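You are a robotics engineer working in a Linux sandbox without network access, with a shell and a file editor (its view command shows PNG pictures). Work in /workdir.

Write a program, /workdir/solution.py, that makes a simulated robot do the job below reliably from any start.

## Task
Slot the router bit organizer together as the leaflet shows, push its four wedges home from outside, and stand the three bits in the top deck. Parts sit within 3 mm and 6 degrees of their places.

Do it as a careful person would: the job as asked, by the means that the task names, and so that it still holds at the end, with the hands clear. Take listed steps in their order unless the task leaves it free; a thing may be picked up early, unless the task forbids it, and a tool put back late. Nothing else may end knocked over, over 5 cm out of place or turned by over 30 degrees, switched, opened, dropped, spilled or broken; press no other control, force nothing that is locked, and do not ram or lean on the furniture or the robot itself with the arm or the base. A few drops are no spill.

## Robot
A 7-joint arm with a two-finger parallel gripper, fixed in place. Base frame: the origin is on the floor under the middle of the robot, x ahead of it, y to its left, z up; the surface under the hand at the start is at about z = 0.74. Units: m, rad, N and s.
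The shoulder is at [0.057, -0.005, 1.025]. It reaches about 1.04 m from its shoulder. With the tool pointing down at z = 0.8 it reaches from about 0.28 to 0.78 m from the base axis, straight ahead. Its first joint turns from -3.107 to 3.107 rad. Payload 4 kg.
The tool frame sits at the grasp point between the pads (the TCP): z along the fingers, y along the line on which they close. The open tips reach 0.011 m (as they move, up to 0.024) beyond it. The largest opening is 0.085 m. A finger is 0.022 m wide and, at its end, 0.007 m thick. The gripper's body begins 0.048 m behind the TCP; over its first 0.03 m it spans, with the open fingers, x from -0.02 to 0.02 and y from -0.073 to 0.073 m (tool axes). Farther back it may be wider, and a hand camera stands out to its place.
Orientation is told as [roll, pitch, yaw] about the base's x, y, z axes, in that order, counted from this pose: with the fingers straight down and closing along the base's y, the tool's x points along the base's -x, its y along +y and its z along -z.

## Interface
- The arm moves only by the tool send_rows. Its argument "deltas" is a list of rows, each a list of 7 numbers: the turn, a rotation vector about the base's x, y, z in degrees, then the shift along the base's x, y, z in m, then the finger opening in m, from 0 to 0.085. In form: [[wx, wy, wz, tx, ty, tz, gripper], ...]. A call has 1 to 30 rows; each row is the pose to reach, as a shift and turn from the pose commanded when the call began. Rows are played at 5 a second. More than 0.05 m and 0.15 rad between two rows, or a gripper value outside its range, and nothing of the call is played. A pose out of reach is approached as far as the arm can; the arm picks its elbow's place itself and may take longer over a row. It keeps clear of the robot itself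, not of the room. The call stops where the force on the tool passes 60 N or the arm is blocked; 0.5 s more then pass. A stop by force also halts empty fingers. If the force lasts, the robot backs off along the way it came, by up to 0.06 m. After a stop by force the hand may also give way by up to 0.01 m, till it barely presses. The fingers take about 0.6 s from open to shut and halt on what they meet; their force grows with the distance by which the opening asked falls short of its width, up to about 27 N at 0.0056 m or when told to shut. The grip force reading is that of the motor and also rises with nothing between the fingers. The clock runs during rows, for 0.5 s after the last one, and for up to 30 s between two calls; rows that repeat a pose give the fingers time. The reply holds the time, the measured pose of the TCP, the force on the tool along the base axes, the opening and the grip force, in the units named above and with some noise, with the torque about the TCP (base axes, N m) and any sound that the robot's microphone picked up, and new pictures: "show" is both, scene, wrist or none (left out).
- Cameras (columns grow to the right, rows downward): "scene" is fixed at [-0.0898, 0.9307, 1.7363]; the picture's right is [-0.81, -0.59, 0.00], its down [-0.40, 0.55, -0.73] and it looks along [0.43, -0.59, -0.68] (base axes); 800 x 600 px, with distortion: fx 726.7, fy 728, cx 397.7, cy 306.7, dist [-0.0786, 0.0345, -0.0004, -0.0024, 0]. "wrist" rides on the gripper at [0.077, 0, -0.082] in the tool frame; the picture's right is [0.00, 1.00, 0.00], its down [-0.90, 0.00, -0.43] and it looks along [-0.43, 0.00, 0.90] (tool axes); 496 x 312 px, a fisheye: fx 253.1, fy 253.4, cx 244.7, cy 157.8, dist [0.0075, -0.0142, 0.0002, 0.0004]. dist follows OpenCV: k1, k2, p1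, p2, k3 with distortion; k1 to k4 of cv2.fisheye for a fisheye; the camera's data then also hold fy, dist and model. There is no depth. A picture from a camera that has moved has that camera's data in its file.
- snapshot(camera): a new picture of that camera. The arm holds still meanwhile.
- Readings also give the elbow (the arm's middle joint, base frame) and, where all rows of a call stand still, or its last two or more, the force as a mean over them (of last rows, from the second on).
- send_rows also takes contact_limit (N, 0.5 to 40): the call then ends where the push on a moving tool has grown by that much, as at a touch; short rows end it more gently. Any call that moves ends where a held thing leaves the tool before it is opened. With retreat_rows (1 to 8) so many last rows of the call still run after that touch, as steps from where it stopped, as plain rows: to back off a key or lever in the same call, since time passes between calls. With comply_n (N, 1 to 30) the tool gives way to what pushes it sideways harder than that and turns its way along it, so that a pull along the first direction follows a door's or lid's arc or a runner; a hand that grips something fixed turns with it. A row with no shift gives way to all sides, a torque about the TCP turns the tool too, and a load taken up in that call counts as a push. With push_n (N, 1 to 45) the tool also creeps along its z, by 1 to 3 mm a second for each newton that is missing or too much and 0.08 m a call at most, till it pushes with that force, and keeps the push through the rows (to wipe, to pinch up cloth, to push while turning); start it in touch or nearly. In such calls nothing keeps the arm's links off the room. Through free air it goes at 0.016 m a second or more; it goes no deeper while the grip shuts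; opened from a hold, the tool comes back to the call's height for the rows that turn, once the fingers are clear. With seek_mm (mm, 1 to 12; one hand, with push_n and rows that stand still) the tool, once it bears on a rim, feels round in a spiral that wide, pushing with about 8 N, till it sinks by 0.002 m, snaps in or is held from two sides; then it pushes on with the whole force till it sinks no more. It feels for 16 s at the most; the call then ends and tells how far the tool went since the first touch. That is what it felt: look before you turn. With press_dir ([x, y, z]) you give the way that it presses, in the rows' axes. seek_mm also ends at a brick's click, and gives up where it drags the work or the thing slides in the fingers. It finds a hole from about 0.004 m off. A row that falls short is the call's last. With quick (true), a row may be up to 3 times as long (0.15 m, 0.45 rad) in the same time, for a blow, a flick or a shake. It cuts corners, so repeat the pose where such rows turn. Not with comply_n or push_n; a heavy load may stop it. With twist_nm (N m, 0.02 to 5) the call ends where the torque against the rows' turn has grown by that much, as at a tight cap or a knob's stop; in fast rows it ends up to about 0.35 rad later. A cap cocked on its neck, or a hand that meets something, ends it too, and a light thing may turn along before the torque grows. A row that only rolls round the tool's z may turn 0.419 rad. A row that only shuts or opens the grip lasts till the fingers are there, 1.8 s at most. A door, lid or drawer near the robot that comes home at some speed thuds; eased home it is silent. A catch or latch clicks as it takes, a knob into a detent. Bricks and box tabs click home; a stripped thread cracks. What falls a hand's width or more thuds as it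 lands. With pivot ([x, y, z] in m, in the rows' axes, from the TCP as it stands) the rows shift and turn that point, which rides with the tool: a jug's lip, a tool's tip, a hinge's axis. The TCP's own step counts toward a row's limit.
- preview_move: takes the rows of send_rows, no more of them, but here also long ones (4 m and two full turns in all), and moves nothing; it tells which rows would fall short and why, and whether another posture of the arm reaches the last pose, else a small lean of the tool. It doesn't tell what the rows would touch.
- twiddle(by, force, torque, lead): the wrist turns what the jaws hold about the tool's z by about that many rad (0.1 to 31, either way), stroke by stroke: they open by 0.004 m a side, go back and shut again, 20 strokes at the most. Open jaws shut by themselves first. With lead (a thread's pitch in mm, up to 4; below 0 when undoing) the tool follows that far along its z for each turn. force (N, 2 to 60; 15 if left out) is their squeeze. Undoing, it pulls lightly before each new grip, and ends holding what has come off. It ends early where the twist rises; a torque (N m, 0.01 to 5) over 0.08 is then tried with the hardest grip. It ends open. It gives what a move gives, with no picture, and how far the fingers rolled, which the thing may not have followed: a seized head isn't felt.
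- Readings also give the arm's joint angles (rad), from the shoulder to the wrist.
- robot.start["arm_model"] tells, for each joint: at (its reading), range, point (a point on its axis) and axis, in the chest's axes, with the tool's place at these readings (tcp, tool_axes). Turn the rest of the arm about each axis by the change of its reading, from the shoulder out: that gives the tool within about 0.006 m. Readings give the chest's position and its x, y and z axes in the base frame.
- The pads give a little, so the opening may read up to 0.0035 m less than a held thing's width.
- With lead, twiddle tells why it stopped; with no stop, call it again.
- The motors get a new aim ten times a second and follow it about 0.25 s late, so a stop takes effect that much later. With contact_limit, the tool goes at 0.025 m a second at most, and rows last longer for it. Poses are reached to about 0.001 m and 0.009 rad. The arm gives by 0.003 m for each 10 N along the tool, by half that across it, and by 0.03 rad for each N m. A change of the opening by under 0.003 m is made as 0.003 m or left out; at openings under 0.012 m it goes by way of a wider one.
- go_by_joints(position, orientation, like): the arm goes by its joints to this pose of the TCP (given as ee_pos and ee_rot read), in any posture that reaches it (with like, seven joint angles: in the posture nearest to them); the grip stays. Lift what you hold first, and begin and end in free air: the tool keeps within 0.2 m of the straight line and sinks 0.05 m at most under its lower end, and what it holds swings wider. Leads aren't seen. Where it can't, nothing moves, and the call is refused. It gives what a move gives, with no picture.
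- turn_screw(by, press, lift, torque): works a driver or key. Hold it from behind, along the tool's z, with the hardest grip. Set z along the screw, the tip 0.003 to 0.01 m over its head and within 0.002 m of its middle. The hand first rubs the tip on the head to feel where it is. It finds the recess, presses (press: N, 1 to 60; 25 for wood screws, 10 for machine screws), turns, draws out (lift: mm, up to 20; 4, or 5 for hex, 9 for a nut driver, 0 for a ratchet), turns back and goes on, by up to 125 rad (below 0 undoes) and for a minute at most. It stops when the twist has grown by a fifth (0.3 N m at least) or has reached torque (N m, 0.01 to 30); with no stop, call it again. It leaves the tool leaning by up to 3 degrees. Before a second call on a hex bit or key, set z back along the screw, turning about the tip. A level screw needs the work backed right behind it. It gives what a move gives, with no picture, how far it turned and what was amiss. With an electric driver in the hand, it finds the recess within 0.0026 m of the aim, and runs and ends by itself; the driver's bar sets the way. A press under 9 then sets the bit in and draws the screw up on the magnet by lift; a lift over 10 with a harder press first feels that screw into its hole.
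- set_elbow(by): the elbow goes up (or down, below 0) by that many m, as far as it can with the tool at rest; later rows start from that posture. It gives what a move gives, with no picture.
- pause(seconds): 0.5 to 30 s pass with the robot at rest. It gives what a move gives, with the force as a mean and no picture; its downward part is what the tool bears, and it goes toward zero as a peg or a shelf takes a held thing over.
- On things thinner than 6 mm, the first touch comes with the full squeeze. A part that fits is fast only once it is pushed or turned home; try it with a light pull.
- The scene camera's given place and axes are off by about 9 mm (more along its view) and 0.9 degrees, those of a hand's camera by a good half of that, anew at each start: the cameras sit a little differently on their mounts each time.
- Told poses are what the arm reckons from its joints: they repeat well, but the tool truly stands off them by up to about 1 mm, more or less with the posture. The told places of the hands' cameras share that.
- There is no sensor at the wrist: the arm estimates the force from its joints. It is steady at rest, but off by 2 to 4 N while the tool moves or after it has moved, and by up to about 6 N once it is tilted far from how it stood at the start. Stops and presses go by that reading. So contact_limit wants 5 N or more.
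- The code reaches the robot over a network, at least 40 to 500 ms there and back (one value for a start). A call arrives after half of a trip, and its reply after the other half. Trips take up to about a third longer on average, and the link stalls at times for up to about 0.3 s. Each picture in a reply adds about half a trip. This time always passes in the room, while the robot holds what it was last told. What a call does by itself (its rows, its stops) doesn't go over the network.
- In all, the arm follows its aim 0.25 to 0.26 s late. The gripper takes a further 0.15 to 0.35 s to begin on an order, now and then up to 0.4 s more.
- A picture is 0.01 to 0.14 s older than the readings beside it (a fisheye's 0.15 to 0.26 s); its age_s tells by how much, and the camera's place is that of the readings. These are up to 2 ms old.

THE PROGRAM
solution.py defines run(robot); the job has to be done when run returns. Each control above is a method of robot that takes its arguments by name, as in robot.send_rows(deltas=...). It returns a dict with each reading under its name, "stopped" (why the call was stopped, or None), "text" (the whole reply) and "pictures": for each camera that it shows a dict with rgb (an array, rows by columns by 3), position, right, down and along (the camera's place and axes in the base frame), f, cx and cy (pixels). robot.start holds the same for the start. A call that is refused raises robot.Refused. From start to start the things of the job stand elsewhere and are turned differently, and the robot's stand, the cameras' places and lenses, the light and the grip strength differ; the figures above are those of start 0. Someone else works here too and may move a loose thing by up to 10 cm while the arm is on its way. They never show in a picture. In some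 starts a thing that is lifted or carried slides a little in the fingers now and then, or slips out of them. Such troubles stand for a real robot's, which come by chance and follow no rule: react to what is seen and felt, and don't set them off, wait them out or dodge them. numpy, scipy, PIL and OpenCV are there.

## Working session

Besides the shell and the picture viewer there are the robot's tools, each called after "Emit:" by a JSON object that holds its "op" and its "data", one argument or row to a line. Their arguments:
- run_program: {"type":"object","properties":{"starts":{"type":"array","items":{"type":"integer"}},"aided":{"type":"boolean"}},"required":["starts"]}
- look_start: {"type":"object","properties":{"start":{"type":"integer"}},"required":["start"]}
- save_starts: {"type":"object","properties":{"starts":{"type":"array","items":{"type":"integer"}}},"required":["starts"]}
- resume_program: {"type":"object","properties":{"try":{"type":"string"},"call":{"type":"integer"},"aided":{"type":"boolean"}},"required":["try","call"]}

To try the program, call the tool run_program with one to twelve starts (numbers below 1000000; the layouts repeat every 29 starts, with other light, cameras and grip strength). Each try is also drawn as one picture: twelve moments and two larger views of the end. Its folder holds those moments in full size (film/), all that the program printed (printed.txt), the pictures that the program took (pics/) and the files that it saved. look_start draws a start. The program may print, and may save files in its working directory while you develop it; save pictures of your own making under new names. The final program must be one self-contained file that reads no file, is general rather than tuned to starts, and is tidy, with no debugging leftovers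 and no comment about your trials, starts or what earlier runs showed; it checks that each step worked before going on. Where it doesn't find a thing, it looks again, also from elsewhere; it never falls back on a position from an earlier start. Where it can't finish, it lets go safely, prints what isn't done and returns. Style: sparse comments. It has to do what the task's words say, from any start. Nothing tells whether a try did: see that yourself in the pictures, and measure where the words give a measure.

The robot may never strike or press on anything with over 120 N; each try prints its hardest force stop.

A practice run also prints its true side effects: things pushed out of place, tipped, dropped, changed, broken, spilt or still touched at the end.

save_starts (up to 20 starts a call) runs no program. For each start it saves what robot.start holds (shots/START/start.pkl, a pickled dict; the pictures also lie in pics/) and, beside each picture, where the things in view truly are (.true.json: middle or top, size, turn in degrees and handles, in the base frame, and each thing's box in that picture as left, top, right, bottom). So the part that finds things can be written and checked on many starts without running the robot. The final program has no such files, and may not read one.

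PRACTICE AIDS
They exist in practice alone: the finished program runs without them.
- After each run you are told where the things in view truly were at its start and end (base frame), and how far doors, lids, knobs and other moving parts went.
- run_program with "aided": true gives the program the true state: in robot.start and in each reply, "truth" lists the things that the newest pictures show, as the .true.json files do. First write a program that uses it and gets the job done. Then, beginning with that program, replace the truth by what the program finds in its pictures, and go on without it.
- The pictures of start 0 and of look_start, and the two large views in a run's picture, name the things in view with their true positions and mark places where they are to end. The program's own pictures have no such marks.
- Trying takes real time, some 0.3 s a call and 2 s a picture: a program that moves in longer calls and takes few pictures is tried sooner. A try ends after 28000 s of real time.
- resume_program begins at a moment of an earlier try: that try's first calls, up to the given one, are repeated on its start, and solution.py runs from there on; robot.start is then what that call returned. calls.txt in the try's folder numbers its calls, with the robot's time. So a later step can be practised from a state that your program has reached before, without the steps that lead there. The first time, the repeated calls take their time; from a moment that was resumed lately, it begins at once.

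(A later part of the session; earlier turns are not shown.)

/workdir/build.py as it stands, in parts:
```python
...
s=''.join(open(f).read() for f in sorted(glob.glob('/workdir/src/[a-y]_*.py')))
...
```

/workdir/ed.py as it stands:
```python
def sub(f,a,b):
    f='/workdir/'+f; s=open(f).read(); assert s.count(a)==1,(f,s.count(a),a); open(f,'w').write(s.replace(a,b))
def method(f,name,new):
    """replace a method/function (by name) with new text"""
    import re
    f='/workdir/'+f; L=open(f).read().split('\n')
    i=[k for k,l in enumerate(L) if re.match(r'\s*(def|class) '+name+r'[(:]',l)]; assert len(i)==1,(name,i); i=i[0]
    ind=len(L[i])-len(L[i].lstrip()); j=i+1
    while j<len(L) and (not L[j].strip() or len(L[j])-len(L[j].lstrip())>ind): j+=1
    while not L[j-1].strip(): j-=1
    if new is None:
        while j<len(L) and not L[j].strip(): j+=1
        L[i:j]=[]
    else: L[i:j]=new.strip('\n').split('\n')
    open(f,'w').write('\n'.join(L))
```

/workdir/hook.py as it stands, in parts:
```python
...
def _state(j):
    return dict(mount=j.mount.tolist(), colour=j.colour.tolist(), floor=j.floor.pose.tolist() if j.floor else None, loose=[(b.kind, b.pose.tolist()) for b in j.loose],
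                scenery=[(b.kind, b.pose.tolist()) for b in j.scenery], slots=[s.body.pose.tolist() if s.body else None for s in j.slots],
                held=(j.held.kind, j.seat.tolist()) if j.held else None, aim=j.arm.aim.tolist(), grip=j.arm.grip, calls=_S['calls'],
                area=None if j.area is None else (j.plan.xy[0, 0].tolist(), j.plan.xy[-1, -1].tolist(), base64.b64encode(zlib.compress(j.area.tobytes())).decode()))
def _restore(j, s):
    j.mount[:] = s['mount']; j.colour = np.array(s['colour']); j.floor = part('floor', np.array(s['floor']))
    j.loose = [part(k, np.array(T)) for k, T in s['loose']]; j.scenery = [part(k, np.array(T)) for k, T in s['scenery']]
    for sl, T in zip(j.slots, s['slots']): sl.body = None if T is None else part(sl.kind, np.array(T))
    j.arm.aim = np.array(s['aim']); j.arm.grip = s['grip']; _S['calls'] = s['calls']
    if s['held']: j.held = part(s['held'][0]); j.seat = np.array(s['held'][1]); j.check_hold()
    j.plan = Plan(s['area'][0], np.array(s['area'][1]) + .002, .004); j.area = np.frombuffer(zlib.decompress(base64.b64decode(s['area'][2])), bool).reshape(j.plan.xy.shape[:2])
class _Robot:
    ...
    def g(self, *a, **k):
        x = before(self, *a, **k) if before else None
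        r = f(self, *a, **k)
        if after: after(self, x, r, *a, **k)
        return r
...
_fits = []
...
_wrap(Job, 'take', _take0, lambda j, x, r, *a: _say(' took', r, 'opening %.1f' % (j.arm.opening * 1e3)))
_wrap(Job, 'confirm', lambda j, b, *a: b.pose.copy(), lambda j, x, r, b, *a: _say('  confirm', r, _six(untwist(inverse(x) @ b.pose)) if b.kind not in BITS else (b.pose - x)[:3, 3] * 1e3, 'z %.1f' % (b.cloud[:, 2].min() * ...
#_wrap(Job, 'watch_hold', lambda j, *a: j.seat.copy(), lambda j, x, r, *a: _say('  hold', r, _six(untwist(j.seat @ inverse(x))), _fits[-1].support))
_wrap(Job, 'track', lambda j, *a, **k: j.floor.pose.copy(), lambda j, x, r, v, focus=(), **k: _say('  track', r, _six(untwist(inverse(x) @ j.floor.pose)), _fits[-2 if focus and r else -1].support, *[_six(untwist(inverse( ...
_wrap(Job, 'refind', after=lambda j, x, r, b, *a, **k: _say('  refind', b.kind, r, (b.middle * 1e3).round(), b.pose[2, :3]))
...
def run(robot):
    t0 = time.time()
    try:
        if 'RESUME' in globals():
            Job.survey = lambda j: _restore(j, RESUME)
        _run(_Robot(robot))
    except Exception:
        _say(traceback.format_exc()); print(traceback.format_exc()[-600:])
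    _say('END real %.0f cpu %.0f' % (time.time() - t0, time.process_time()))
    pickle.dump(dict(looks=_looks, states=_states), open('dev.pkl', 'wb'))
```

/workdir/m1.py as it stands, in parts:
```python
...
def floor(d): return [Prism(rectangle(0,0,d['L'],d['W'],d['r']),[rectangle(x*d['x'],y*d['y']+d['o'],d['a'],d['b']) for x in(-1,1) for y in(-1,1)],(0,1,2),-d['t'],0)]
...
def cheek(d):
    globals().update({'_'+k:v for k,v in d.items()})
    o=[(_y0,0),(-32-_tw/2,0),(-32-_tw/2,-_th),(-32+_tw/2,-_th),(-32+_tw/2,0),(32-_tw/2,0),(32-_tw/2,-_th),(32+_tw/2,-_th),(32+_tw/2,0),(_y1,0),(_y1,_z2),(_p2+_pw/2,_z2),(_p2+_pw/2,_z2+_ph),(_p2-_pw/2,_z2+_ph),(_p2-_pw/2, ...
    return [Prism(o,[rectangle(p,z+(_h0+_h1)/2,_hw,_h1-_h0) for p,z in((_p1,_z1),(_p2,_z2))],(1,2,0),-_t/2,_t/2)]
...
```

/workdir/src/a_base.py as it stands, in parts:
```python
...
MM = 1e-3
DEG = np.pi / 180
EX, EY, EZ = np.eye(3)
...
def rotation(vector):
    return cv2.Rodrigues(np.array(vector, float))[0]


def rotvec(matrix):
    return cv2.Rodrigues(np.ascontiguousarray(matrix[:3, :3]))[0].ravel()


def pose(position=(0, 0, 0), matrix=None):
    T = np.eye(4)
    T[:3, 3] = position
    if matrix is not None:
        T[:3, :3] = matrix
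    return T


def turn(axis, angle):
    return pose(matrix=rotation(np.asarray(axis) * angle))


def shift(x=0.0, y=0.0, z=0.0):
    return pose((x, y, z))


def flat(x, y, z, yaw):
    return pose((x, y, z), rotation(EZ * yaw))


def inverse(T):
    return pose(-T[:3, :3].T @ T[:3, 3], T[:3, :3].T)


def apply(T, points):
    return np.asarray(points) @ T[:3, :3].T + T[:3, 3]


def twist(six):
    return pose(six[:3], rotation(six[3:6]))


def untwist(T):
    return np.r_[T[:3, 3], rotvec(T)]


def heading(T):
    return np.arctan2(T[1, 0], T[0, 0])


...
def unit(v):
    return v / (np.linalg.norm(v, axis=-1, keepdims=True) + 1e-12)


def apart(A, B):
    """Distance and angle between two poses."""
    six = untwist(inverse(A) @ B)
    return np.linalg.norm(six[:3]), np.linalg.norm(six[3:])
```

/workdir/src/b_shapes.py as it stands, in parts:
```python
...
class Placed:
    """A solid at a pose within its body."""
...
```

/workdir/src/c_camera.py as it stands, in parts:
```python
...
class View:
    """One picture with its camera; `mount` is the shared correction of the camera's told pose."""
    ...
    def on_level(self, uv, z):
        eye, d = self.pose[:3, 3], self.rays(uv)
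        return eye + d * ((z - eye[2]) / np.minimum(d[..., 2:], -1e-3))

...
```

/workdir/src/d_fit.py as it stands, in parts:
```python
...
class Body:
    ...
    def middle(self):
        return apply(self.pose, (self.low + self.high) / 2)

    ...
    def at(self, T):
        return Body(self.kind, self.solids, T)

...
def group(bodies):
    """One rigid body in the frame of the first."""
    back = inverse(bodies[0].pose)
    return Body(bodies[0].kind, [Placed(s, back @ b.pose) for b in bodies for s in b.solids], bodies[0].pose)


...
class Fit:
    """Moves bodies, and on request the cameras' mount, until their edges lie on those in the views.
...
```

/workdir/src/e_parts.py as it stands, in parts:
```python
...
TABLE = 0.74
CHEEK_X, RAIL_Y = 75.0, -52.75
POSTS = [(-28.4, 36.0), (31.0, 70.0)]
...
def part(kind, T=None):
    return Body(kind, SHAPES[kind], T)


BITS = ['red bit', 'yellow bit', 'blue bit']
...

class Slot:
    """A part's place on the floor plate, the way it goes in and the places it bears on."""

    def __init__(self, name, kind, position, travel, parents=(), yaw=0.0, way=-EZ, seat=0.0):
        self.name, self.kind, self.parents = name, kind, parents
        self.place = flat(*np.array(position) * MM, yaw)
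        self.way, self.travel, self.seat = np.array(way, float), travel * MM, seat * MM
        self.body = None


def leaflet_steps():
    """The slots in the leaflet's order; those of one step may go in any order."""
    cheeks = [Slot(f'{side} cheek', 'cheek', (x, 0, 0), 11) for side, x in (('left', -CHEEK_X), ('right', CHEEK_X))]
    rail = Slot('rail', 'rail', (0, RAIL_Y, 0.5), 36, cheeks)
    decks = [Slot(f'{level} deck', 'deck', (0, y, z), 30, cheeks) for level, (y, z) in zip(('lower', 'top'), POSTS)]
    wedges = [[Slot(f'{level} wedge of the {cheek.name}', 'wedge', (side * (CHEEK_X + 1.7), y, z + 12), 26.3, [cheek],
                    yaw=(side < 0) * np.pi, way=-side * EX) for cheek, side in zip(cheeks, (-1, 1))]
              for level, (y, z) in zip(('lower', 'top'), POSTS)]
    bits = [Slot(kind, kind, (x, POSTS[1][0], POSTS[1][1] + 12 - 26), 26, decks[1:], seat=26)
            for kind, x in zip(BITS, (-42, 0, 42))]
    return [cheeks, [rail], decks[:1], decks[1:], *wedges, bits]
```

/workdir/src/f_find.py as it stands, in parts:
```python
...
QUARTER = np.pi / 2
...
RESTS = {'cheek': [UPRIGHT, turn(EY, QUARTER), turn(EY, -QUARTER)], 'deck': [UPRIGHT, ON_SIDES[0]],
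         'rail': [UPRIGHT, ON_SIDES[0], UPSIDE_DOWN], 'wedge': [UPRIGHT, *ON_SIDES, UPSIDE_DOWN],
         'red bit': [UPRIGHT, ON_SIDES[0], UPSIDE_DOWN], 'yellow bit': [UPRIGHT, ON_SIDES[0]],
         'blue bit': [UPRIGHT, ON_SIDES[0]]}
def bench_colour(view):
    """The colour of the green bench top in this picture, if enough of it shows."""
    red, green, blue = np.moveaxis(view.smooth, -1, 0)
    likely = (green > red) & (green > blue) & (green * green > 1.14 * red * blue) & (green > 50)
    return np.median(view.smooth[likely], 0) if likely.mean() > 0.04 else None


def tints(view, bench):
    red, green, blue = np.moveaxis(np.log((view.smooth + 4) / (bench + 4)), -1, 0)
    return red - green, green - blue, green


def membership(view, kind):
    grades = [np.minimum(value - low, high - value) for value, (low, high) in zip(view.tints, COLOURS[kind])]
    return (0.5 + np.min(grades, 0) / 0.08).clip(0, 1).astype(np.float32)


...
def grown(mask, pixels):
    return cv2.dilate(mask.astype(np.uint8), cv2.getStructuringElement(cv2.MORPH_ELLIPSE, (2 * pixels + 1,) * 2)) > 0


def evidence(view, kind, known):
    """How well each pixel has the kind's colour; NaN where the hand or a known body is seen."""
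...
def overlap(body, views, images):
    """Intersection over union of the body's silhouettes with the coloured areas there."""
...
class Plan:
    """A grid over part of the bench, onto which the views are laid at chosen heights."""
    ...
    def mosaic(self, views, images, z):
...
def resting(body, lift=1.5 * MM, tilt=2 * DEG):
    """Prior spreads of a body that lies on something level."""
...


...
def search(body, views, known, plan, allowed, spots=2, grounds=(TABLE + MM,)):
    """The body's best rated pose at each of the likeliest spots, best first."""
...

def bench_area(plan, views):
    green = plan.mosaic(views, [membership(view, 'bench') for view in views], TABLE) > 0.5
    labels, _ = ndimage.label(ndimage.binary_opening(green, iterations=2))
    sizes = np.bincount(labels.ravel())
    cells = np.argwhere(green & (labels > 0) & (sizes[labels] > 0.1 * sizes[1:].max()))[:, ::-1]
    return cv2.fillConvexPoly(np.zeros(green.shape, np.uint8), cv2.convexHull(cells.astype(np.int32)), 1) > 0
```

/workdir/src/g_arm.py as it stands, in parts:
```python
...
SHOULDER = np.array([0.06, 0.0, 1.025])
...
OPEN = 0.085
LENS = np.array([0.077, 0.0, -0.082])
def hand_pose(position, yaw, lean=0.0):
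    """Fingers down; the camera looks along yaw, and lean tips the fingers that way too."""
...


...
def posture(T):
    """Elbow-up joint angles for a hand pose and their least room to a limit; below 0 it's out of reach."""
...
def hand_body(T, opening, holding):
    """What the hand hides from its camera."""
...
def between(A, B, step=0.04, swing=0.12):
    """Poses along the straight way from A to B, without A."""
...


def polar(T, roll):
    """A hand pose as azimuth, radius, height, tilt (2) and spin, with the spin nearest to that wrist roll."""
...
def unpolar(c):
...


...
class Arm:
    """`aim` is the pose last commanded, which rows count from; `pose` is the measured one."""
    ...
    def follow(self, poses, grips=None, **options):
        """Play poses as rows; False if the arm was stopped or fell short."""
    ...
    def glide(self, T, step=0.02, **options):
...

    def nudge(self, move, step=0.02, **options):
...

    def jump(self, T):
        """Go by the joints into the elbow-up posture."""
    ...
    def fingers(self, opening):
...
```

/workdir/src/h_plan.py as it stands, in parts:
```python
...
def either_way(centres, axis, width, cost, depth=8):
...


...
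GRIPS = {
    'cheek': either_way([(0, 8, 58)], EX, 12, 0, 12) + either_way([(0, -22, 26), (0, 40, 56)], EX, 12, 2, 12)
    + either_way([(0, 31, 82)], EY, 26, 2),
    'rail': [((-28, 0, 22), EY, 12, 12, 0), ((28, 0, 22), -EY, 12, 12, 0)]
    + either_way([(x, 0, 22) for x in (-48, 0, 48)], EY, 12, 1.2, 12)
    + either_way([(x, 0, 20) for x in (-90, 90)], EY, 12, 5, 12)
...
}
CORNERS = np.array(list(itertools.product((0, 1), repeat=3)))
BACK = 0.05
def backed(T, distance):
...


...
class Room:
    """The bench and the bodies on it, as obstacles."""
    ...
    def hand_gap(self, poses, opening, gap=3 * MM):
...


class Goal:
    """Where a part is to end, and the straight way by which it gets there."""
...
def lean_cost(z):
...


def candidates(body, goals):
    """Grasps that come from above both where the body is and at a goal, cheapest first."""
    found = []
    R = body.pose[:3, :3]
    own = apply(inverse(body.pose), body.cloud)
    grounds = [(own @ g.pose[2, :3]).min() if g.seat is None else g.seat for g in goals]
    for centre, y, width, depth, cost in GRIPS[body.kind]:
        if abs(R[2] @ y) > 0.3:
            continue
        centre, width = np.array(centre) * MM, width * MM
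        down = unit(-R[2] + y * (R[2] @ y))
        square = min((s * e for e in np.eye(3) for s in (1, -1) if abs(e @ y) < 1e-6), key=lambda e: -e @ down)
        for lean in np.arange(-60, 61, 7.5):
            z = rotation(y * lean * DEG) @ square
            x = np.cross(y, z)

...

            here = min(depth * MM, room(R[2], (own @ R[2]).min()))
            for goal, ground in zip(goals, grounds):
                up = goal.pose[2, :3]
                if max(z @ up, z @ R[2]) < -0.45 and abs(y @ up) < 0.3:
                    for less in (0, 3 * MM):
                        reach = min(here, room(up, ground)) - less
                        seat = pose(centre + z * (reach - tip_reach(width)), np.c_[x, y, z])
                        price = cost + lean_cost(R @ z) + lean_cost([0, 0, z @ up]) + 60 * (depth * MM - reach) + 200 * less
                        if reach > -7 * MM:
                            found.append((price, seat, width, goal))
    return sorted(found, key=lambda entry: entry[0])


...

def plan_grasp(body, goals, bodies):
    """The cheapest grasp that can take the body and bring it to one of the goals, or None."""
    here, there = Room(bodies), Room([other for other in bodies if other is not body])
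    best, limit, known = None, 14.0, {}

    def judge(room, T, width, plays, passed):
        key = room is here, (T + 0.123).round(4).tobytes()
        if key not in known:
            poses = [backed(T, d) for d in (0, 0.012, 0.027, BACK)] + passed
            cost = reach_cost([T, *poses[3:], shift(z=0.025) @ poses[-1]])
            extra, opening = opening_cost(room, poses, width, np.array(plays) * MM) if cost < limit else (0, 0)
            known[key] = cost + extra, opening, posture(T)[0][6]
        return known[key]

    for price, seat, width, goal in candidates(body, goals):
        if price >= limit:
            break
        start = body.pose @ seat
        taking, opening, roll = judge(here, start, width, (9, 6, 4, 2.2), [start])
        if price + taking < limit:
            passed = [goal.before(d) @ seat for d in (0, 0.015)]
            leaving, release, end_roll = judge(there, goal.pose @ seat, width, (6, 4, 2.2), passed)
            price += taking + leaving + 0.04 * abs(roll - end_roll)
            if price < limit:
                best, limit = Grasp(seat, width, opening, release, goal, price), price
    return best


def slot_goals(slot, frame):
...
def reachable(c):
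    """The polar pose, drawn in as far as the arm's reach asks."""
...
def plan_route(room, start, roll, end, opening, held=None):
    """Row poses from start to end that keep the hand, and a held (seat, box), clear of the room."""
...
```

View /workdir/v/a.jpg

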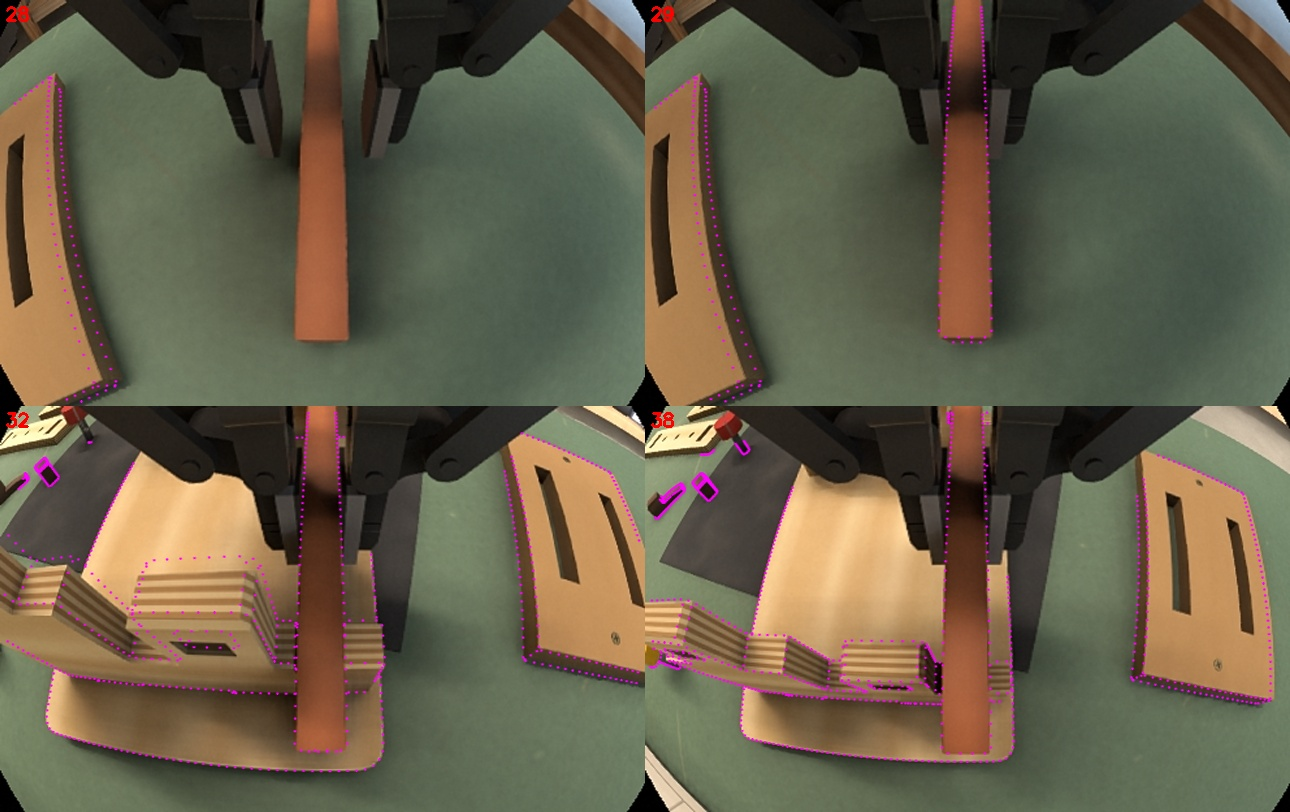

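```bash
cd /workdir; grep -B1 'confirm False' runs/011_start*/log.txt | cut -c1-140; python - <<'E'
from ed import *
sub('src/a_base.py',"    return pose(-T[:3, :3].T @ T[:3, 3], T[:3, :3].T)\n","    return np.linalg.inv(T)\n")
F='src/e_parts.py'
method(F,'Slot','''
class Slot:
    """A part's place on the floor plate, the way it goes in and the parts it bears on.

    `rims` tells how far short of its place the part can be caught, and across which axes it must then be moved.
    """

    def __init__(self, name, kind, position, rims, parents=(), yaw=0.0, way=-EZ, seat=0.0):
        self.name, self.kind, self.parents = name, kind, parents
        self.place = flat(*np.array(position) * MM, yaw)
        self.rims = [(depth * MM, np.array(axes)) for depth, *axes in rims]
        self.way, self.travel, self.seat = np.array(way, float), self.rims[0][0], seat * MM
        self.body = None
''')
method(F,'leaflet_steps','''
def leaflet_steps():
    """The slots in the leaflet's order; those of one step may go in any order."""
    cheeks = [Slot(f'{side} cheek', 'cheek', (x, 0, 0), [(11, EX)]) for side, x in (('left', -CHEEK_X), ('right', CHEEK_X))]
    rail = Slot('rail', 'rail', (0, RAIL_Y, 0.5), [(35.5, EX), (18, EY)], cheeks)
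    levels = list(zip(('lower', 'top'), POSTS))
    decks = [Slot(f'{level} deck', 'deck', (0, y, z), [(30, EX)], cheeks) for level, (y, z) in levels]
    wedges = [[Slot(f'{level} wedge of the {cheek.name}', 'wedge', (side * (CHEEK_X + 1.7), y, z + 12), [(26.3, EY)],
                    [cheek], yaw=(side < 0) * np.pi, way=-side * EX) for cheek, side in zip(cheeks, (-1, 1))]
              for level, (y, z) in levels]
    bits = [Slot(kind, kind, (x, POSTS[1][0], POSTS[1][1] + 12 - 26), [(26, EX, EY)], decks[1:], seat=26)
            for kind, x in zip(BITS, (-42, 0, 42))]
    return [cheeks, [rail], decks[:1], decks[1:], *wedges, bits]
''')
F='src/h_plan.py'
sub(F,"CORNERS = np","# Across a wedge's head and the inner face of its post.\nPINCH = either_way([(7.15, 0, 15)], EX, 29.7, 0, 4)\nCORNERS = np")
sub(F,"def candidates(body, goals):","def candidates(body, goals, grips):")
sub(F,"in GRIPS[body.kind]:\n        if abs(R[2] @ y) > 0.3:","in grips:\n        if abs(R[2] @ y) > 0.7:")
sub(F,"def plan_grasp(body, goals, bodies):","def plan_grasp(body, goals, bodies, grips=None, limit=14.0):")
sub(F,"best, limit, known = None, 14.0, {}","best, known = None, {}")
sub(F,"in candidates(body, goals):","in candidates(body, goals, grips or GRIPS[body.kind]):")
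sub(F,"price = cost + lean_cost(R @ z)","# A wedge is best guided with the camera over the organizer.\n                        blind = 0.5 * (x @ goal.pose[:3, :3].T @ goal.way < 0 and goal.way[2] > -0.5)\n                        price = cost + blind + lean_cost(R @ z)")
sub('src/f_find.py','''def bench_area(plan, views):
    green = plan.mosaic(views, [membership(view, 'bench') for view in views], TABLE) > 0.5
''','''def bench_area(green):
''')
E
cat > src/j_job.py <<'E'


# ---------------------------------------------------------------- the job

class Failed(Exception):
    """The job can't go on."""


class Slipped(Exception):
    """The part is no longer between the fingers."""


SURE = 0.42
IN_HAND = np.r_[0.8 * MM, 0.4 * MM, 1.5 * MM, 0.25 * DEG, 0.4 * DEG, 0.25 * DEG]
IN_PLANE = np.array([1, 0, 1, 0, 1, 0])
AT_REST = np.r_[0.8 * MM, 0.8 * MM, 0.5 * MM, 0.25 * DEG, 0.25 * DEG, 0.3 * DEG]
PUSHED = AT_REST * [4, 4, 1, 1, 1, 5]
PLAY = np.r_[0.4 * MM, 0.4 * MM, 0.2 * MM, 0.1 * DEG, 0.15 * DEG, 0.3 * DEG]


def moved(A, B, body):
    """How far the body's farthest corner lies between two of its poses."""
    corners = np.array([body.low, body.high])[CORNERS, [0, 1, 2]]
    if body.kind in BITS:
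        corners = corners * EZ
    return np.linalg.norm(apply(A, corners) - apply(B, corners), axis=1).max()


def on_mat(T):
    return flat(*T[:2, 3], TABLE + 13.7 * MM, heading(T))


def level_spin(body):
    """Turn a bit about its own axis so that its x is level."""
    if body.kind in BITS:
        up = body.pose[2, :3]
        angle = np.arctan2(-up[0], up[1]) if abs(up[2]) < 0.9 else -heading(body.pose) * np.sign(up[2])
        body.pose = body.pose @ turn(EZ, angle)


class Job:
    def __init__(self, robot):
        self.robot, self.arm = robot, Arm(robot)
        self.mount = np.zeros(6)
        self.colour = np.array([130.0, 155.0, 130.0])
        self.steps = leaflet_steps()
        self.slots = [slot for step in self.steps for slot in step]
        self.floor = self.held = self.seat = self.bias = None
        self.loose, self.scenery = [], []
        self.plan = Plan((-0.5, -1.0), (1.05, 1.0), 0.004)
        self.area = self.bare = None

    @property
    def built(self):
        return [self.floor] + [slot.body for slot in self.slots if slot.body] if self.floor else []

    @property
    def bodies(self):
        return self.built + self.loose + self.scenery

    def besides(self, *bodies):
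        return [other for other in self.bodies if other not in bodies]

    def note(self, *a, **k):
        pass

    # ------------------------------------------------------------ looking

    def look(self):
        view = View(self.robot.snapshot(camera='wrist')['pictures']['wrist'], self.mount)
        view.hand = self.arm.pose
        view.covers = [hand_body(view.hand, self.arm.opening, self.held is not None)]
        colour = bench_colour(view)
        self.colour = self.colour if colour is None else colour
        view.tints = tints(view, self.colour)
        return view

    def travel(self, T, opening=None):
        """Go to a pose in free air, round whatever is known to be in the way."""
        arm = self.arm
        opening = arm.grip if opening is None else opening
        for attempt in range(4):
            held = (self.seat, np.array([[self.held.low, self.held.high]])) if self.held else None
            room = Room(self.bodies)
            poses = plan_route(room, arm.aim, arm.joints[6], T, max(opening, arm.opening), held) + [T] * 2
            grips = np.where(np.arange(len(poses)) < min(3, len(poses) - 2), arm.grip, opening)
            arrived = arm.follow(poses, grips)
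            self.check_hold()
            if arrived and abs(arm.joints[2]) < 0.6:
                return True
            if arm.stopped:
                arm.nudge(0.04 * EZ)
            elif not arrived:
                high = polar(arm.aim, arm.joints[6])
                arm.glide(unpolar(reachable(np.r_[high[:2], max(high[2], 0.98), high[3:]])))
                arm.jump(unpolar(reachable(np.r_[polar(T, 0)[:2], max(T[2, 3], 0.98), polar(T, 0)[3:]])))
            else:
                arm.jump(T)
                arrived = arm.glide(T)
                self.check_hold()
                return arrived
        return False

    def vantage(self, point, distance, spin, lean):
        """A hand pose from which the camera has the point before it, clear of the fingers."""
        azimuth = np.arctan2(point[1], point[0] - SHOULDER[0])
        T = hand_pose((0, 0, 0), azimuth + spin - np.pi, lean)
        sight = rotation(-EY * 19 * DEG) @ EZ
        T[:3, 3] = point - T[:3, :3] @ (distance * sight + LENS)
        return unpolar(reachable(polar(T, spin)))

    def views_of(self, point, distance, count=3):
        """Pictures of a point from different sides."""
        views, side = [], self.side
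        for spin, lean in [(side, -15 * DEG), (0, 10 * DEG), (-side, -15 * DEG)][:count]:
            for more in (0, 0.04, 0.08, 0.14):
                T = self.vantage(point, distance + more, spin, lean)
                if posture(T)[1] > 0.05 and Room(self.bodies).hand_gap([T], OPEN, 0.03) > 0.025:
                    if self.travel(T, None if self.held else OPEN):
                        views.append(self.look())
                    break
        return views

    @property
    def side(self):
        return QUARTER if self.arm.joints[6] > 0 else -QUARTER

    def scan(self, radius=0.48, height=1.04):
        """Pictures all along the bench."""
        scene = View(self.robot.start['pictures']['scene'], np.zeros(6))
        colour = bench_colour(scene)
        scene.tints = tints(scene, self.colour if colour is None else colour)
        seen = scene.on_level(np.argwhere(membership(scene, 'bench')[::6, ::6] > 0.5)[:, ::-1] * 6.0, TABLE) - SHOULDER
        seen = seen[np.hypot(seen[:, 0], seen[:, 1]) < 0.85]
        first, last = np.percentile(np.arctan2(seen[:, 1], seen[:, 0]), [1, 99]) if len(seen) > 100 else (-1.2, 1.4)
        azimuths = np.linspace(first + 0.12, last - 0.12, max(6, int((last - first) / 0.36)))
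        now = polar(self.arm.pose, 0)[0]
        views, side = [], self.side
        for azimuth in azimuths if abs(now - first) < abs(now - last) else azimuths[::-1]:
            if self.travel(unpolar([azimuth, radius, height, side / 6, 0, side]), OPEN):
                views.append(self.look())
        return views

    def seek(self, body, views, count=1, around=None, grounds=(TABLE + MM,)):
        """Up to count bodies like this one in the views, on the whole bench or around a point."""
        plan, allowed = self.plan, self.area
        if around is not None:
            plan = Plan(around[:2] - 0.28, around[:2] + 0.28, 0.004)
            allowed = np.linalg.norm(plan.xy - around[:2], axis=-1) < 0.17
        found = []
        for score, seen in search(body, views, self.besides(body), plan, allowed, 2 * count + 1, grounds):
            if score > SURE and len(found) < count and all(np.linalg.norm(seen.middle - o.middle) > 0.012 for o in found):
                level_spin(seen)
                found.append(seen)
        return found

    def survey(self):
        views = self.scan()
        green = self.plan.mosaic(views, [membership(view, 'bench') for view in views], TABLE) > 0.5
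        area = ndimage.binary_erosion(bench_area(green), iterations=3)
        area &= np.linalg.norm(self.plan.xy - SHOULDER[:2], axis=-1) < 0.92
        self.plan, self.area, self.bare = self.plan.cropped(area, green)
        found = self.seek(part('floor'), views) or self.seek(part('floor'), self.scan(0.56, 1.1))
        if not found:
            raise Failed('the floor plate was not found')
        self.floor = found[0]
        self.scenery = self.seek(part('leaflet'), views)
        views += self.calibrate()
        self.stock(views)

    def calibrate(self):
        """Find the hand camera's true mount from views of the floor plate from three sides."""
        for attempt in range(3):
            views = self.views_of(self.floor.middle, 0.26)
            self.mount[:] = 0
            self.floor.pose = on_mat(self.floor.pose)
            spreads = np.r_[10 * MM, 10 * MM, 0.5 * MM, 0.3 * DEG, 0.3 * DEG, 3 * DEG]
            fit = Fit([self.floor], [spreads], views, mount_spreads=np.r_[4 * MM, 4 * MM, 7 * MM, [0.6 * DEG] * 3],
                      reaches=(10, 8, 5, 3, 2, 1.5))
            if len(views) == 3 and (fit.matched > 0.55 * fit.sighted).all():
                return views
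            self.mount[:] = 0
            self.floor = (self.seek(self.floor, views[-1:], around=self.floor.middle)
                          or self.seek(self.floor, self.scan()) or [self.floor])[0]
        raise Failed('the floor plate could not be measured')

    def stock(self, views):
        """Find the rack, the parts and the other things on the bench."""
        self.scenery = []
        racked = group([part('rack')] + [part('cheek', shift(x, 0, 0.014)) for x in (-0.03, 0.03)])
        for rack in self.seek(racked, views):
            self.scenery.append(part('rack', rack.pose))
            self.loose += [part('cheek', rack.pose @ shift(x, 0, 0.014)) for x in (-0.03, 0.03)]
        for kind in ('deck', 'rail', 'block', 'leaflet', *BITS, 'wedge'):
            count = sum(slot.kind == kind for slot in self.slots)
            (self.loose if count else self.scenery).extend(self.seek(part(kind), views, max(count, 1)))
        if self.floor.pose[:2, 1] @ self.floor.pose[:2, 3] < 0:
            self.floor.pose = self.floor.pose @ turn(EZ, np.pi)

    def confirm(self, body, views, anchor):
        """Refine a loose body in close views; False if the last doesn't show it about where it was."""
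        known = self.besides(body)
        seen = body.at(body.pose)
        fit = Fit([seen], [resting(seen, 0.7 * MM, DEG)], views, known, reaches=(6, 4, 2.5, 1.5), anchors=[anchor])
        colour = 0.8 if body.kind == 'cheek' else overlap(seen, views[-1:], [evidence(views[-1], body.kind, known)])
        self.note('conf', s=np.r_[fit.weakest[0], colour] / 1e3)
        there = fit.weakest[0, -1] * colour > 0.25
        if there:
            body.pose = seen.pose
        return there

    def refind(self, body):
        """Look for a body round where it was, then all over the bench."""
        around = np.r_[body.middle[:2], TABLE]
        found = (self.seek(body, self.views_of(around, 0.3), around=around)
                 or self.seek(body, self.scan()))
        if found:
            body.pose = found[0].pose
        else:
            self.loose.remove(body)

    def track(self, views, focus=()):
        """Refit the organizer as a whole, then the parts in focus within their play."""
        others = self.loose + self.scenery + ([self.held] if self.held else [])
        trials = []
        for spreads, reaches, doubt in ((AT_REST, (2.5, 1.5), 0), (PUSHED, (8, 5, 3, 1.5), 0.08)):
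            whole = group(self.built)
            fit = Fit([whole], [spreads], views, others, reaches=reaches, anchors=[on_mat(whole.pose)])
            trials.append((fit.weakest[0].max() - doubt, whole.pose))
        score, T = max(trials, key=lambda pair: pair[0])
        self.note('trk', s=np.array([t[0] for t in trials]) / 1e3)
        if score < 0.4:
            return False
        change = T @ inverse(self.floor.pose)
        for body in self.built:
            body.pose = change @ body.pose
        if focus:
            Fit([slot.body for slot in focus], [PLAY] * len(focus), views, others + self.built, reaches=(2.5, 1.5),
                anchors=[self.frame(slot) @ slot.place for slot in focus])
        return True

    def frame(self, slot):
        """The floor plate's pose as the places that this slot bears on tell it."""
        if not slot.parents:
            return self.floor.pose
        points = np.array([np.r_[parent.place[0, 3] if len(slot.parents) > 1 else slot.place[0, 3], slot.place[1:3, 3]]
                           for parent in slot.parents])
        back = inverse(self.floor.pose)
        true = np.array([apply(back @ parent.body.pose @ inverse(parent.place), point)
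                         for parent, point in zip(slot.parents, points)])
        yaw = np.arctan2(*(true[-1] - true[0])[1::-1]) if len(points) > 1 else 0
        return self.floor.pose @ flat(*true.mean(0), yaw) @ pose(-points.mean(0))

    # ------------------------------------------------------------ holding

    def check_hold(self):
        if self.held:
            self.held.pose = self.arm.pose @ self.seat
            if self.arm.opening < 0.005 or 'left the tool' in (self.arm.stopped or ''):
                raise Slipped

    def seat_change(self, view, starts):
        """The best borne-out change of the part's seat between the fingers; the first start is favoured."""
        held = Body(self.held.kind, [Placed(solid, self.seat) for solid in self.held.solids])
        trials = []
        for start in starts:
            trial = held.at(view.hand @ start)
            fit = Fit([trial], [IN_HAND], [view], reaches=(4, 2.5, 1.5))
            trials.append((fit.weakest[0, 0] + 0.1 * (not trials), untwist(inverse(view.hand) @ trial.pose)))
        score, change = max(trials, key=lambda pair: pair[0])
        self.note('inhand', d=change * [1, 1, 1, 1e-3 / DEG, 1e-3 / DEG, 1e-3 / DEG], s=np.array([t[0] for t in trials]) / 1e3)
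        return score, change

    def watch_hold(self, view):
        """Follow the part where it has slid or turned in the fingers since it was taken."""
        down = unit(-view.hand[2, :3] * [1, 0, 1])
        score, change = self.seat_change(view, [pose(down * slide * MM) for slide in (0, 3, 6, 9, 12)]
                                         + [turn(EY, angle * DEG) for angle in (-6, -3, 3, 6)])
        seat = twist(change * IN_PLANE - self.bias) @ self.seat
        if score > 0.3 and moved(seat, self.seat, self.held) > 1.5 * MM:
            self.note('SLID')
            self.seat = seat
        self.check_hold()
        return score > 0.3

    def approach(self, body, grasp):
        """Look at a body from the side and from above; False if it has to be planned for anew."""
        planned, views, room = body.pose, [], Room(self.bodies)
        for offsets in ([(0.055, 0.11), (-0.055, 0.11), (0.04, 0.08), (-0.04, 0.08), (0.03, BACK), (-0.03, BACK)], [(0, BACK)]):
            stands = [(body.pose @ grasp.seat @ shift(y=y, z=-back), opening)
                      for y, back in offsets for opening in (OPEN, max(0.06, grasp.opening))]
            stands = [(T, w) for T, w in stands if posture(T)[1] > 0.1 and room.hand_gap([T], w, 0.01) > 0.007]
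            if not self.travel(*(stands or [(backed(body.pose @ grasp.seat, BACK), grasp.opening)])[0]):
                return None
            views.append(self.look())
            if not self.confirm(body, views, planned):
                self.refind(body)
                return None
            if moved(planned, body.pose, body) > 0.008:
                return None
        return views

    def reach_in(self, T, opening):
        arm = self.arm
        arm.fingers(opening)
        if arm.glide(backed(T, 0.03), contact_limit=10):
            arm.glide(T, 0.005, contact_limit=8)
        return apart(arm.pose, T)[0] < 3 * MM

    def back_out(self, opening):
        self.arm.fingers(opening)
        self.arm.glide(backed(self.arm.aim, BACK), 0.012)

    def take(self, body, grasp):
        """Grip a body and lift it; False if it has to be planned for anew."""
        arm, planned = self.arm, body.pose
        views = self.approach(body, grasp)
        if not views:
            return False
        there = self.reach_in(body.pose @ grasp.seat, grasp.opening) and self.confirm(body, views + [self.look()], planned)
        if there:
            offset = untwist(inverse(arm.pose) @ body.pose @ grasp.seat) * IN_PLANE
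            arm.fingers(0)
        if not (there and -0.004 < arm.opening - grasp.width < 0.002):
            self.back_out(grasp.opening)
            return False
        self.loose.remove(body)
        self.held, self.seat = body, twist(offset) @ inverse(grasp.seat)
        change = self.seat_change(self.look(), [np.eye(4)])[1]
        self.seat, self.bias = twist(change * (1 - IN_PLANE)) @ self.seat, change * IN_PLANE
        arm.nudge(0.025 * EZ, 0.008)
        self.check_hold()
        return True

    def let_go(self, opening):
        self.check_hold()
        body, self.held = self.held, None
        self.back_out(opening)
        return body

    def spots(self, body, count=3):
        """Bare places on the bench, within easy reach and near the body."""
        taken = ~(self.bare & self.area)
        cloud = np.vstack([other.cloud[::5, :2] for other in self.besides(body)])
        taken |= cKDTree(cloud).query(self.plan.xy, distance_upper_bound=0.01)[0] < 0.01
        space = ndimage.distance_transform_edt(~taken) * self.plan.cell - body.radius
        cost = (np.linalg.norm(self.plan.xy - body.middle[:2], axis=-1) + 12 * np.maximum(0.04 - space, 0)
                + 3 * np.maximum(np.abs(np.linalg.norm(self.plan.xy, axis=-1) - 0.55) - 0.05, 0))
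        for _ in range(count):
            spot = self.plan.xy.reshape(-1, 2)[cost.argmin()]
            cost[np.linalg.norm(self.plan.xy - spot, axis=-1) < 0.08] = np.inf
            yield spot

    def set_down(self, goal, opening):
        self.travel(goal.before(0.03) @ inverse(self.seat))
        self.watch_hold(self.look())
        self.arm.glide(goal.before(0.012) @ inverse(self.seat), 0.005, contact_limit=8)
        self.check_hold()
        self.arm.glide(goal.before(-0.002) @ inverse(self.seat), 0.002, contact_limit=7)
        body = self.let_go(opening)
        body.pose = shift(z=TABLE - body.cloud[:, 2].min()) @ body.pose
        level_spin(body)
        self.loose.append(body)

    # ------------------------------------------------------------ fitting a part

    def goal_now(self, goal):
        return min(slot_goals(goal.slot, self.frame(goal.slot)), key=lambda g: apart(g.pose, goal.pose)[1])

    def sight(self, goal):
        """Look at the held part and its slot; the goal as it stands now."""
        view = self.look()
        self.watch_hold(view)
        if not self.track([view], goal.slot.parents):
            raise Failed('the organizer was lost from sight')
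        return self.goal_now(goal)

    def shortfall(self, goal):
        self.check_hold()
        return (goal.pose[:3, 3] - self.held.pose[:3, 3]) @ goal.way

    def swaying(self, axes, width, count):
        """Offsets that swing or circle across the floor plate's axes, and end in the middle."""
        phase = np.arange(1, count + 1)[:, None] * np.pi / 3 + [0, QUARTER][:len(axes)]
        size = width * np.minimum(np.linspace(0.5, 1.2, count), np.arange(count)[::-1] / 2)[:, None]
        return size * np.sin(phase) @ axes @ self.floor.pose[:3, :3].T

    def push(self, goal, start):
        """Push on from the start pose till the part is stopped or a little past its goal.

        A long part would only turn in the fingers if one end caught, so it sways as it passes each rim.
        """
        short = (goal.pose - start @ self.seat)[:3, 3] @ goal.way
        poses = [start] * 2
        for depth, axes in goal.slot.rims if self.held.kind in ('rail', 'deck') else []:
            if short > depth + 3 * MM:
                steps = np.linspace(1.5, -4, 20)[:, None] * MM + depth
                zone = [pose(move) @ start for move in (short - steps) * goal.way + self.swaying(axes, 1.3 * MM, 20)]
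                poses += between(poses[-1], zone[0], 0.003) + zone[1:]
        end = pose(goal.way * (short + (2 if self.held.kind == 'wedge' else 3) * MM)) @ start
        self.arm.follow(poses + between(poses[-1], end, 0.003) + [end], contact_limit=10)
        self.note('push', short=self.shortfall(goal), off=self.floor.pose[:3, :3].T @ (self.held.pose - goal.pose)[:3, 3],
                      rot=rotvec(inverse(goal.pose) @ self.held.pose) / DEG / 1e3)
        return self.shortfall(goal)

    def wiggle(self, goal, width):
        """Bear lightly on the rim that has caught the part, and feel from side to side."""
        short = self.shortfall(goal)
        axes = next((axes for depth, axes in goal.slot.rims[::-1] if short < depth + 3 * MM), goal.slot.rims[0][1])
        moves = np.linspace(-0.5, 2.1, 29)[:, None] * MM * goal.way + self.swaying(axes, width, 29)
        self.arm.follow([pose(move) @ self.arm.aim for move in moves])
        self.check_hold()

    def insert(self, grasp):
        """Bring the held part to its slot and push it in."""
        arm, goal = self.arm, grasp.goal
        lift = shift(z=0.7 * MM * (self.held.kind == 'wedge'))
        self.travel(shift(z=0.02) @ goal.before(0.012) @ inverse(self.seat))
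        for attempt in range(8):
            goal = self.sight(goal)
            hover = lift @ goal.before(0.004) @ inverse(self.seat)
            distance, angle = apart(arm.pose, hover)
            if distance > 3 * MM or angle > DEG:
                arm.glide(hover, 0.005, contact_limit=10)
                self.check_hold()
                continue
            short, width = self.push(goal, hover), 1.4 * MM
            while short > 3 * MM and width < 3 * MM:
                self.wiggle(goal, width)
                before, short = short, self.push(goal, arm.aim)
                width += 0.7 * MM * (before - short < 4 * MM)
            if short < goal.travel - 6 * MM and short < 0.011:
                return True
            arm.nudge(-goal.way * (goal.travel + 0.004 - short), 0.008)
            self.check_hold()
        return False

    def pinch_home(self, slot):
        """Press a wedge in from outside, with the other finger behind its post; True if it is then home."""
        arm, body = self.arm, slot.body
        grasp = plan_grasp(body, [Goal(body.pose)], self.bodies, PINCH)
        if not (grasp and self.travel(backed(body.pose @ grasp.seat, BACK), grasp.opening)):
            return None
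        self.track([self.look()], slot.parents)
        there = self.reach_in(self.frame(slot) @ slot.place @ grasp.seat, grasp.opening)
        if there:
            arm.fingers(0)
        self.note('pinch', opening=arm.opening)
        home = there and abs(arm.opening - grasp.width) < 1.5 * MM
        self.back_out(grasp.opening)
        return home

    def plan_detour(self, body, goals):
        """A grasp that sets the body down so that it can be taken to a goal from there, or at least stands better."""
        rests = RESTS[body.kind][:3]
        stops = []
        for spot, rest, yaw in itertools.product(self.spots(body), rests, np.arange(8) * np.pi / 4):
            there = body.at(turn(EZ, yaw) @ rest)
            stops.append(Goal(pose(np.r_[spot - there.middle[:2], TABLE - there.cloud[:, 2].min()]) @ there.pose))
        first = None
        for attempt in range(12):
            grasp = plan_grasp(body, stops, self.bodies, limit=20)
            if not grasp:
                break
            there = body.at(grasp.goal.pose)
            if plan_grasp(there, goals, self.besides(body) + [there], limit=12):
                return grasp
            first = first or grasp
            stops = [stop for stop in stops if np.abs(stop.pose[2, :3] - there.pose[2, :3]).max() > 0.1
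                     or attempt % 4 < 3 and apart(stop.pose, there.pose)[1] > 0.1]
        return first

    def choose(self, slots):
        """The body and grasp that serve one of the slots best."""
        goals = {body: [goal for slot in slots if slot.kind == body.kind for goal in slot_goals(slot, self.floor.pose)]
                 for body in self.loose if body.kind in [slot.kind for slot in slots]}
        for planner in (lambda body: plan_grasp(body, goals[body], self.bodies),
                        lambda body: self.plan_detour(body, goals[body])):
            plans = [(body, grasp) for body in goals for grasp in [planner(body)] if grasp]
            if plans:
                return min(plans, key=lambda plan: plan[1].cost)
        raise Failed(f'no grasp for the {slots[0].name}')

    def fill(self, slots):
        """Work towards filling one of the slots."""
        body, grasp = self.choose(slots)
        slot = grasp.goal.slot
        try:
            if not self.take(body, grasp):
                return
            if not slot:
                return self.set_down(grasp.goal, grasp.release)
            if not self.insert(grasp):
                raise Failed(f'the {slot.name} would not go in')
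            self.let_go(grasp.release)
        except Slipped:
            self.note('SLIPPED')
            self.held = None
            self.loose.append(body)
            self.arm.nudge(0.06 * EZ)
            return self.refind(body)
        body.pose = self.frame(slot) @ slot.place
        slot.body = body
        self.track([self.look()], [slot])
        if slot.kind == 'wedge':
            self.note('home', self.pinch_home(slot))

    def work(self):
        self.survey()
        for step in self.steps:
            for attempt in range(12):
                slots = [slot for slot in step if not slot.body]
                if slots:
                    self.fill(slots)


def run(robot):
    job = Job(robot)
    try:
        job.work()
    except Failed as reason:
        print(reason)
E
python - <<'E'
from ed import *
method('src/f_find.py','cropped','''
    def cropped(self, area, *maps):
        """The plan, an area and more maps on it, cut down to that area with a border."""
        window = ndimage.find_objects(grown(area, 25).astype(int))[0]
        xy = self.xy[window]
        return Plan(xy[0, 0], xy[-1, -1] + self.cell / 2, self.cell), area[window], *(m[window] for m in maps)
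''')
sub('hook.py',"base64.b64encode(zlib.compress(j.area.tobytes())).decode()))","*[base64.b64encode(zlib.compress(m.tobytes())).decode() for m in (j.area, j.bare)]))")
sub('hook.py',"j.area = np.frombuffer(zlib.decompress(base64.b64decode(s['area'][2])), bool).reshape(j.plan.xy.shape[:2])","j.area, j.bare = [np.frombuffer(zlib.decompress(base64.b64decode(m)), bool).reshape(j.plan.xy.shape[:2]) for m in s['area'][2:]]")
sub('hook.py',"'z %.1f' % (b.cloud[:, 2].min() * 1e3), _fits[-1].support))","'z %.1f' % (b.cloud[:, 2].min() * 1e3)))")
sub('hook.py',"_fits[-2 if focus and r else -1].support, ","")
sub('hook.py',"print(traceback.format_exc()[-600:])","print(traceback.format_exc()[-200:])")
E
python build.py hook.py; cat p6.py | head -30
```

```text
runs/011_start0/log.txt-274 c146 p52    conf s [0.81 0.97 0.33 0.89] F [1.  1.7 2.4]
runs/011_start0/log.txt:274 c146 p52   confirm False [0. 0. 0. 0. 0. 0.] z 739.6 [0.85]
from dev import *
def layout(s):
    th=json.load(open(glob.glob(f'shots/{s}/pics/*scene*.true.json')[0]))['things']
    B=[from_truth(t) for t in th if t['name'] in NAMES]
    for b,t in zip(B,[t for t in th if t['name'] in NAMES]):
        if t['tilt']>170: b.pose=b.pose@pose((b.low+b.high)/2)@turn(EX,np.pi)@pose(-(b.low+b.high)/2)
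        elif t['tilt']>60: b.pose=b.pose@pose((b.low+b.high)/2)@turn(EY,t['tilt']*DEG)@pose(-(b.low+b.high)/2)
    lf=[t for t in th if t['name']=='leaflet']
    O=[part('leaflet',flat(*lf[0]['centre'][:2],.74,lf[0]['yaw']*DEG))] if lf else []
    C=[b for b in B if b.kind=='cheek']
    if len(C)==2: O.append(part('rack',pose(np.r_[(C[0].pose[:2,3]+C[1].pose[:2,3])/2,.74],C[0].pose[:3,:3])))
    return B,O
if __name__=='__main__':
  for s in map(int,sys.argv[1:]):
    for flip in (0,1):
        B,O=layout(s); F=[b for b in B if b.kind=='floor'][0]; t0=time.time()
        if ((F.pose[:2,1]@F.pose[:2,3])<0)!=flip: F.pose=F.pose@turn(EZ,np.pi)
        loose=[b for b in B if b is not F]; out=[]
        for step in leaflet_steps():
            step=list(step)
            while step:
                P=[(g.cost,i,b,g) for i,b in enumerate(loose) for g in [plan_grasp(b,[g for sl in step if sl.kind==b.kind for g in slot_goals(sl,F.pose)],B+O)] if g]
                if not P:
                    sl=step.pop(0); c=[b for b in loose if b.kind==sl.kind]
                    out.append(sl.kind[0].upper()+('!r%.2f'%np.linalg.norm(c[0].middle[:2]-SHOULDER[:2]) if c else '?'))
                    if c: loose.remove(c[0]); c[0].pose=F.pose@sl.place
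                    continue
                c,_,b,g=min(P); step.remove(g.goal.slot); loose.remove(b); b.pose=g.goal.pose
                out.append(b.kind[0]+'%.1f'%c)
        print(s,flip,' '.join(out),'%.0fs'%(time.time()-t0),flush=True)
```

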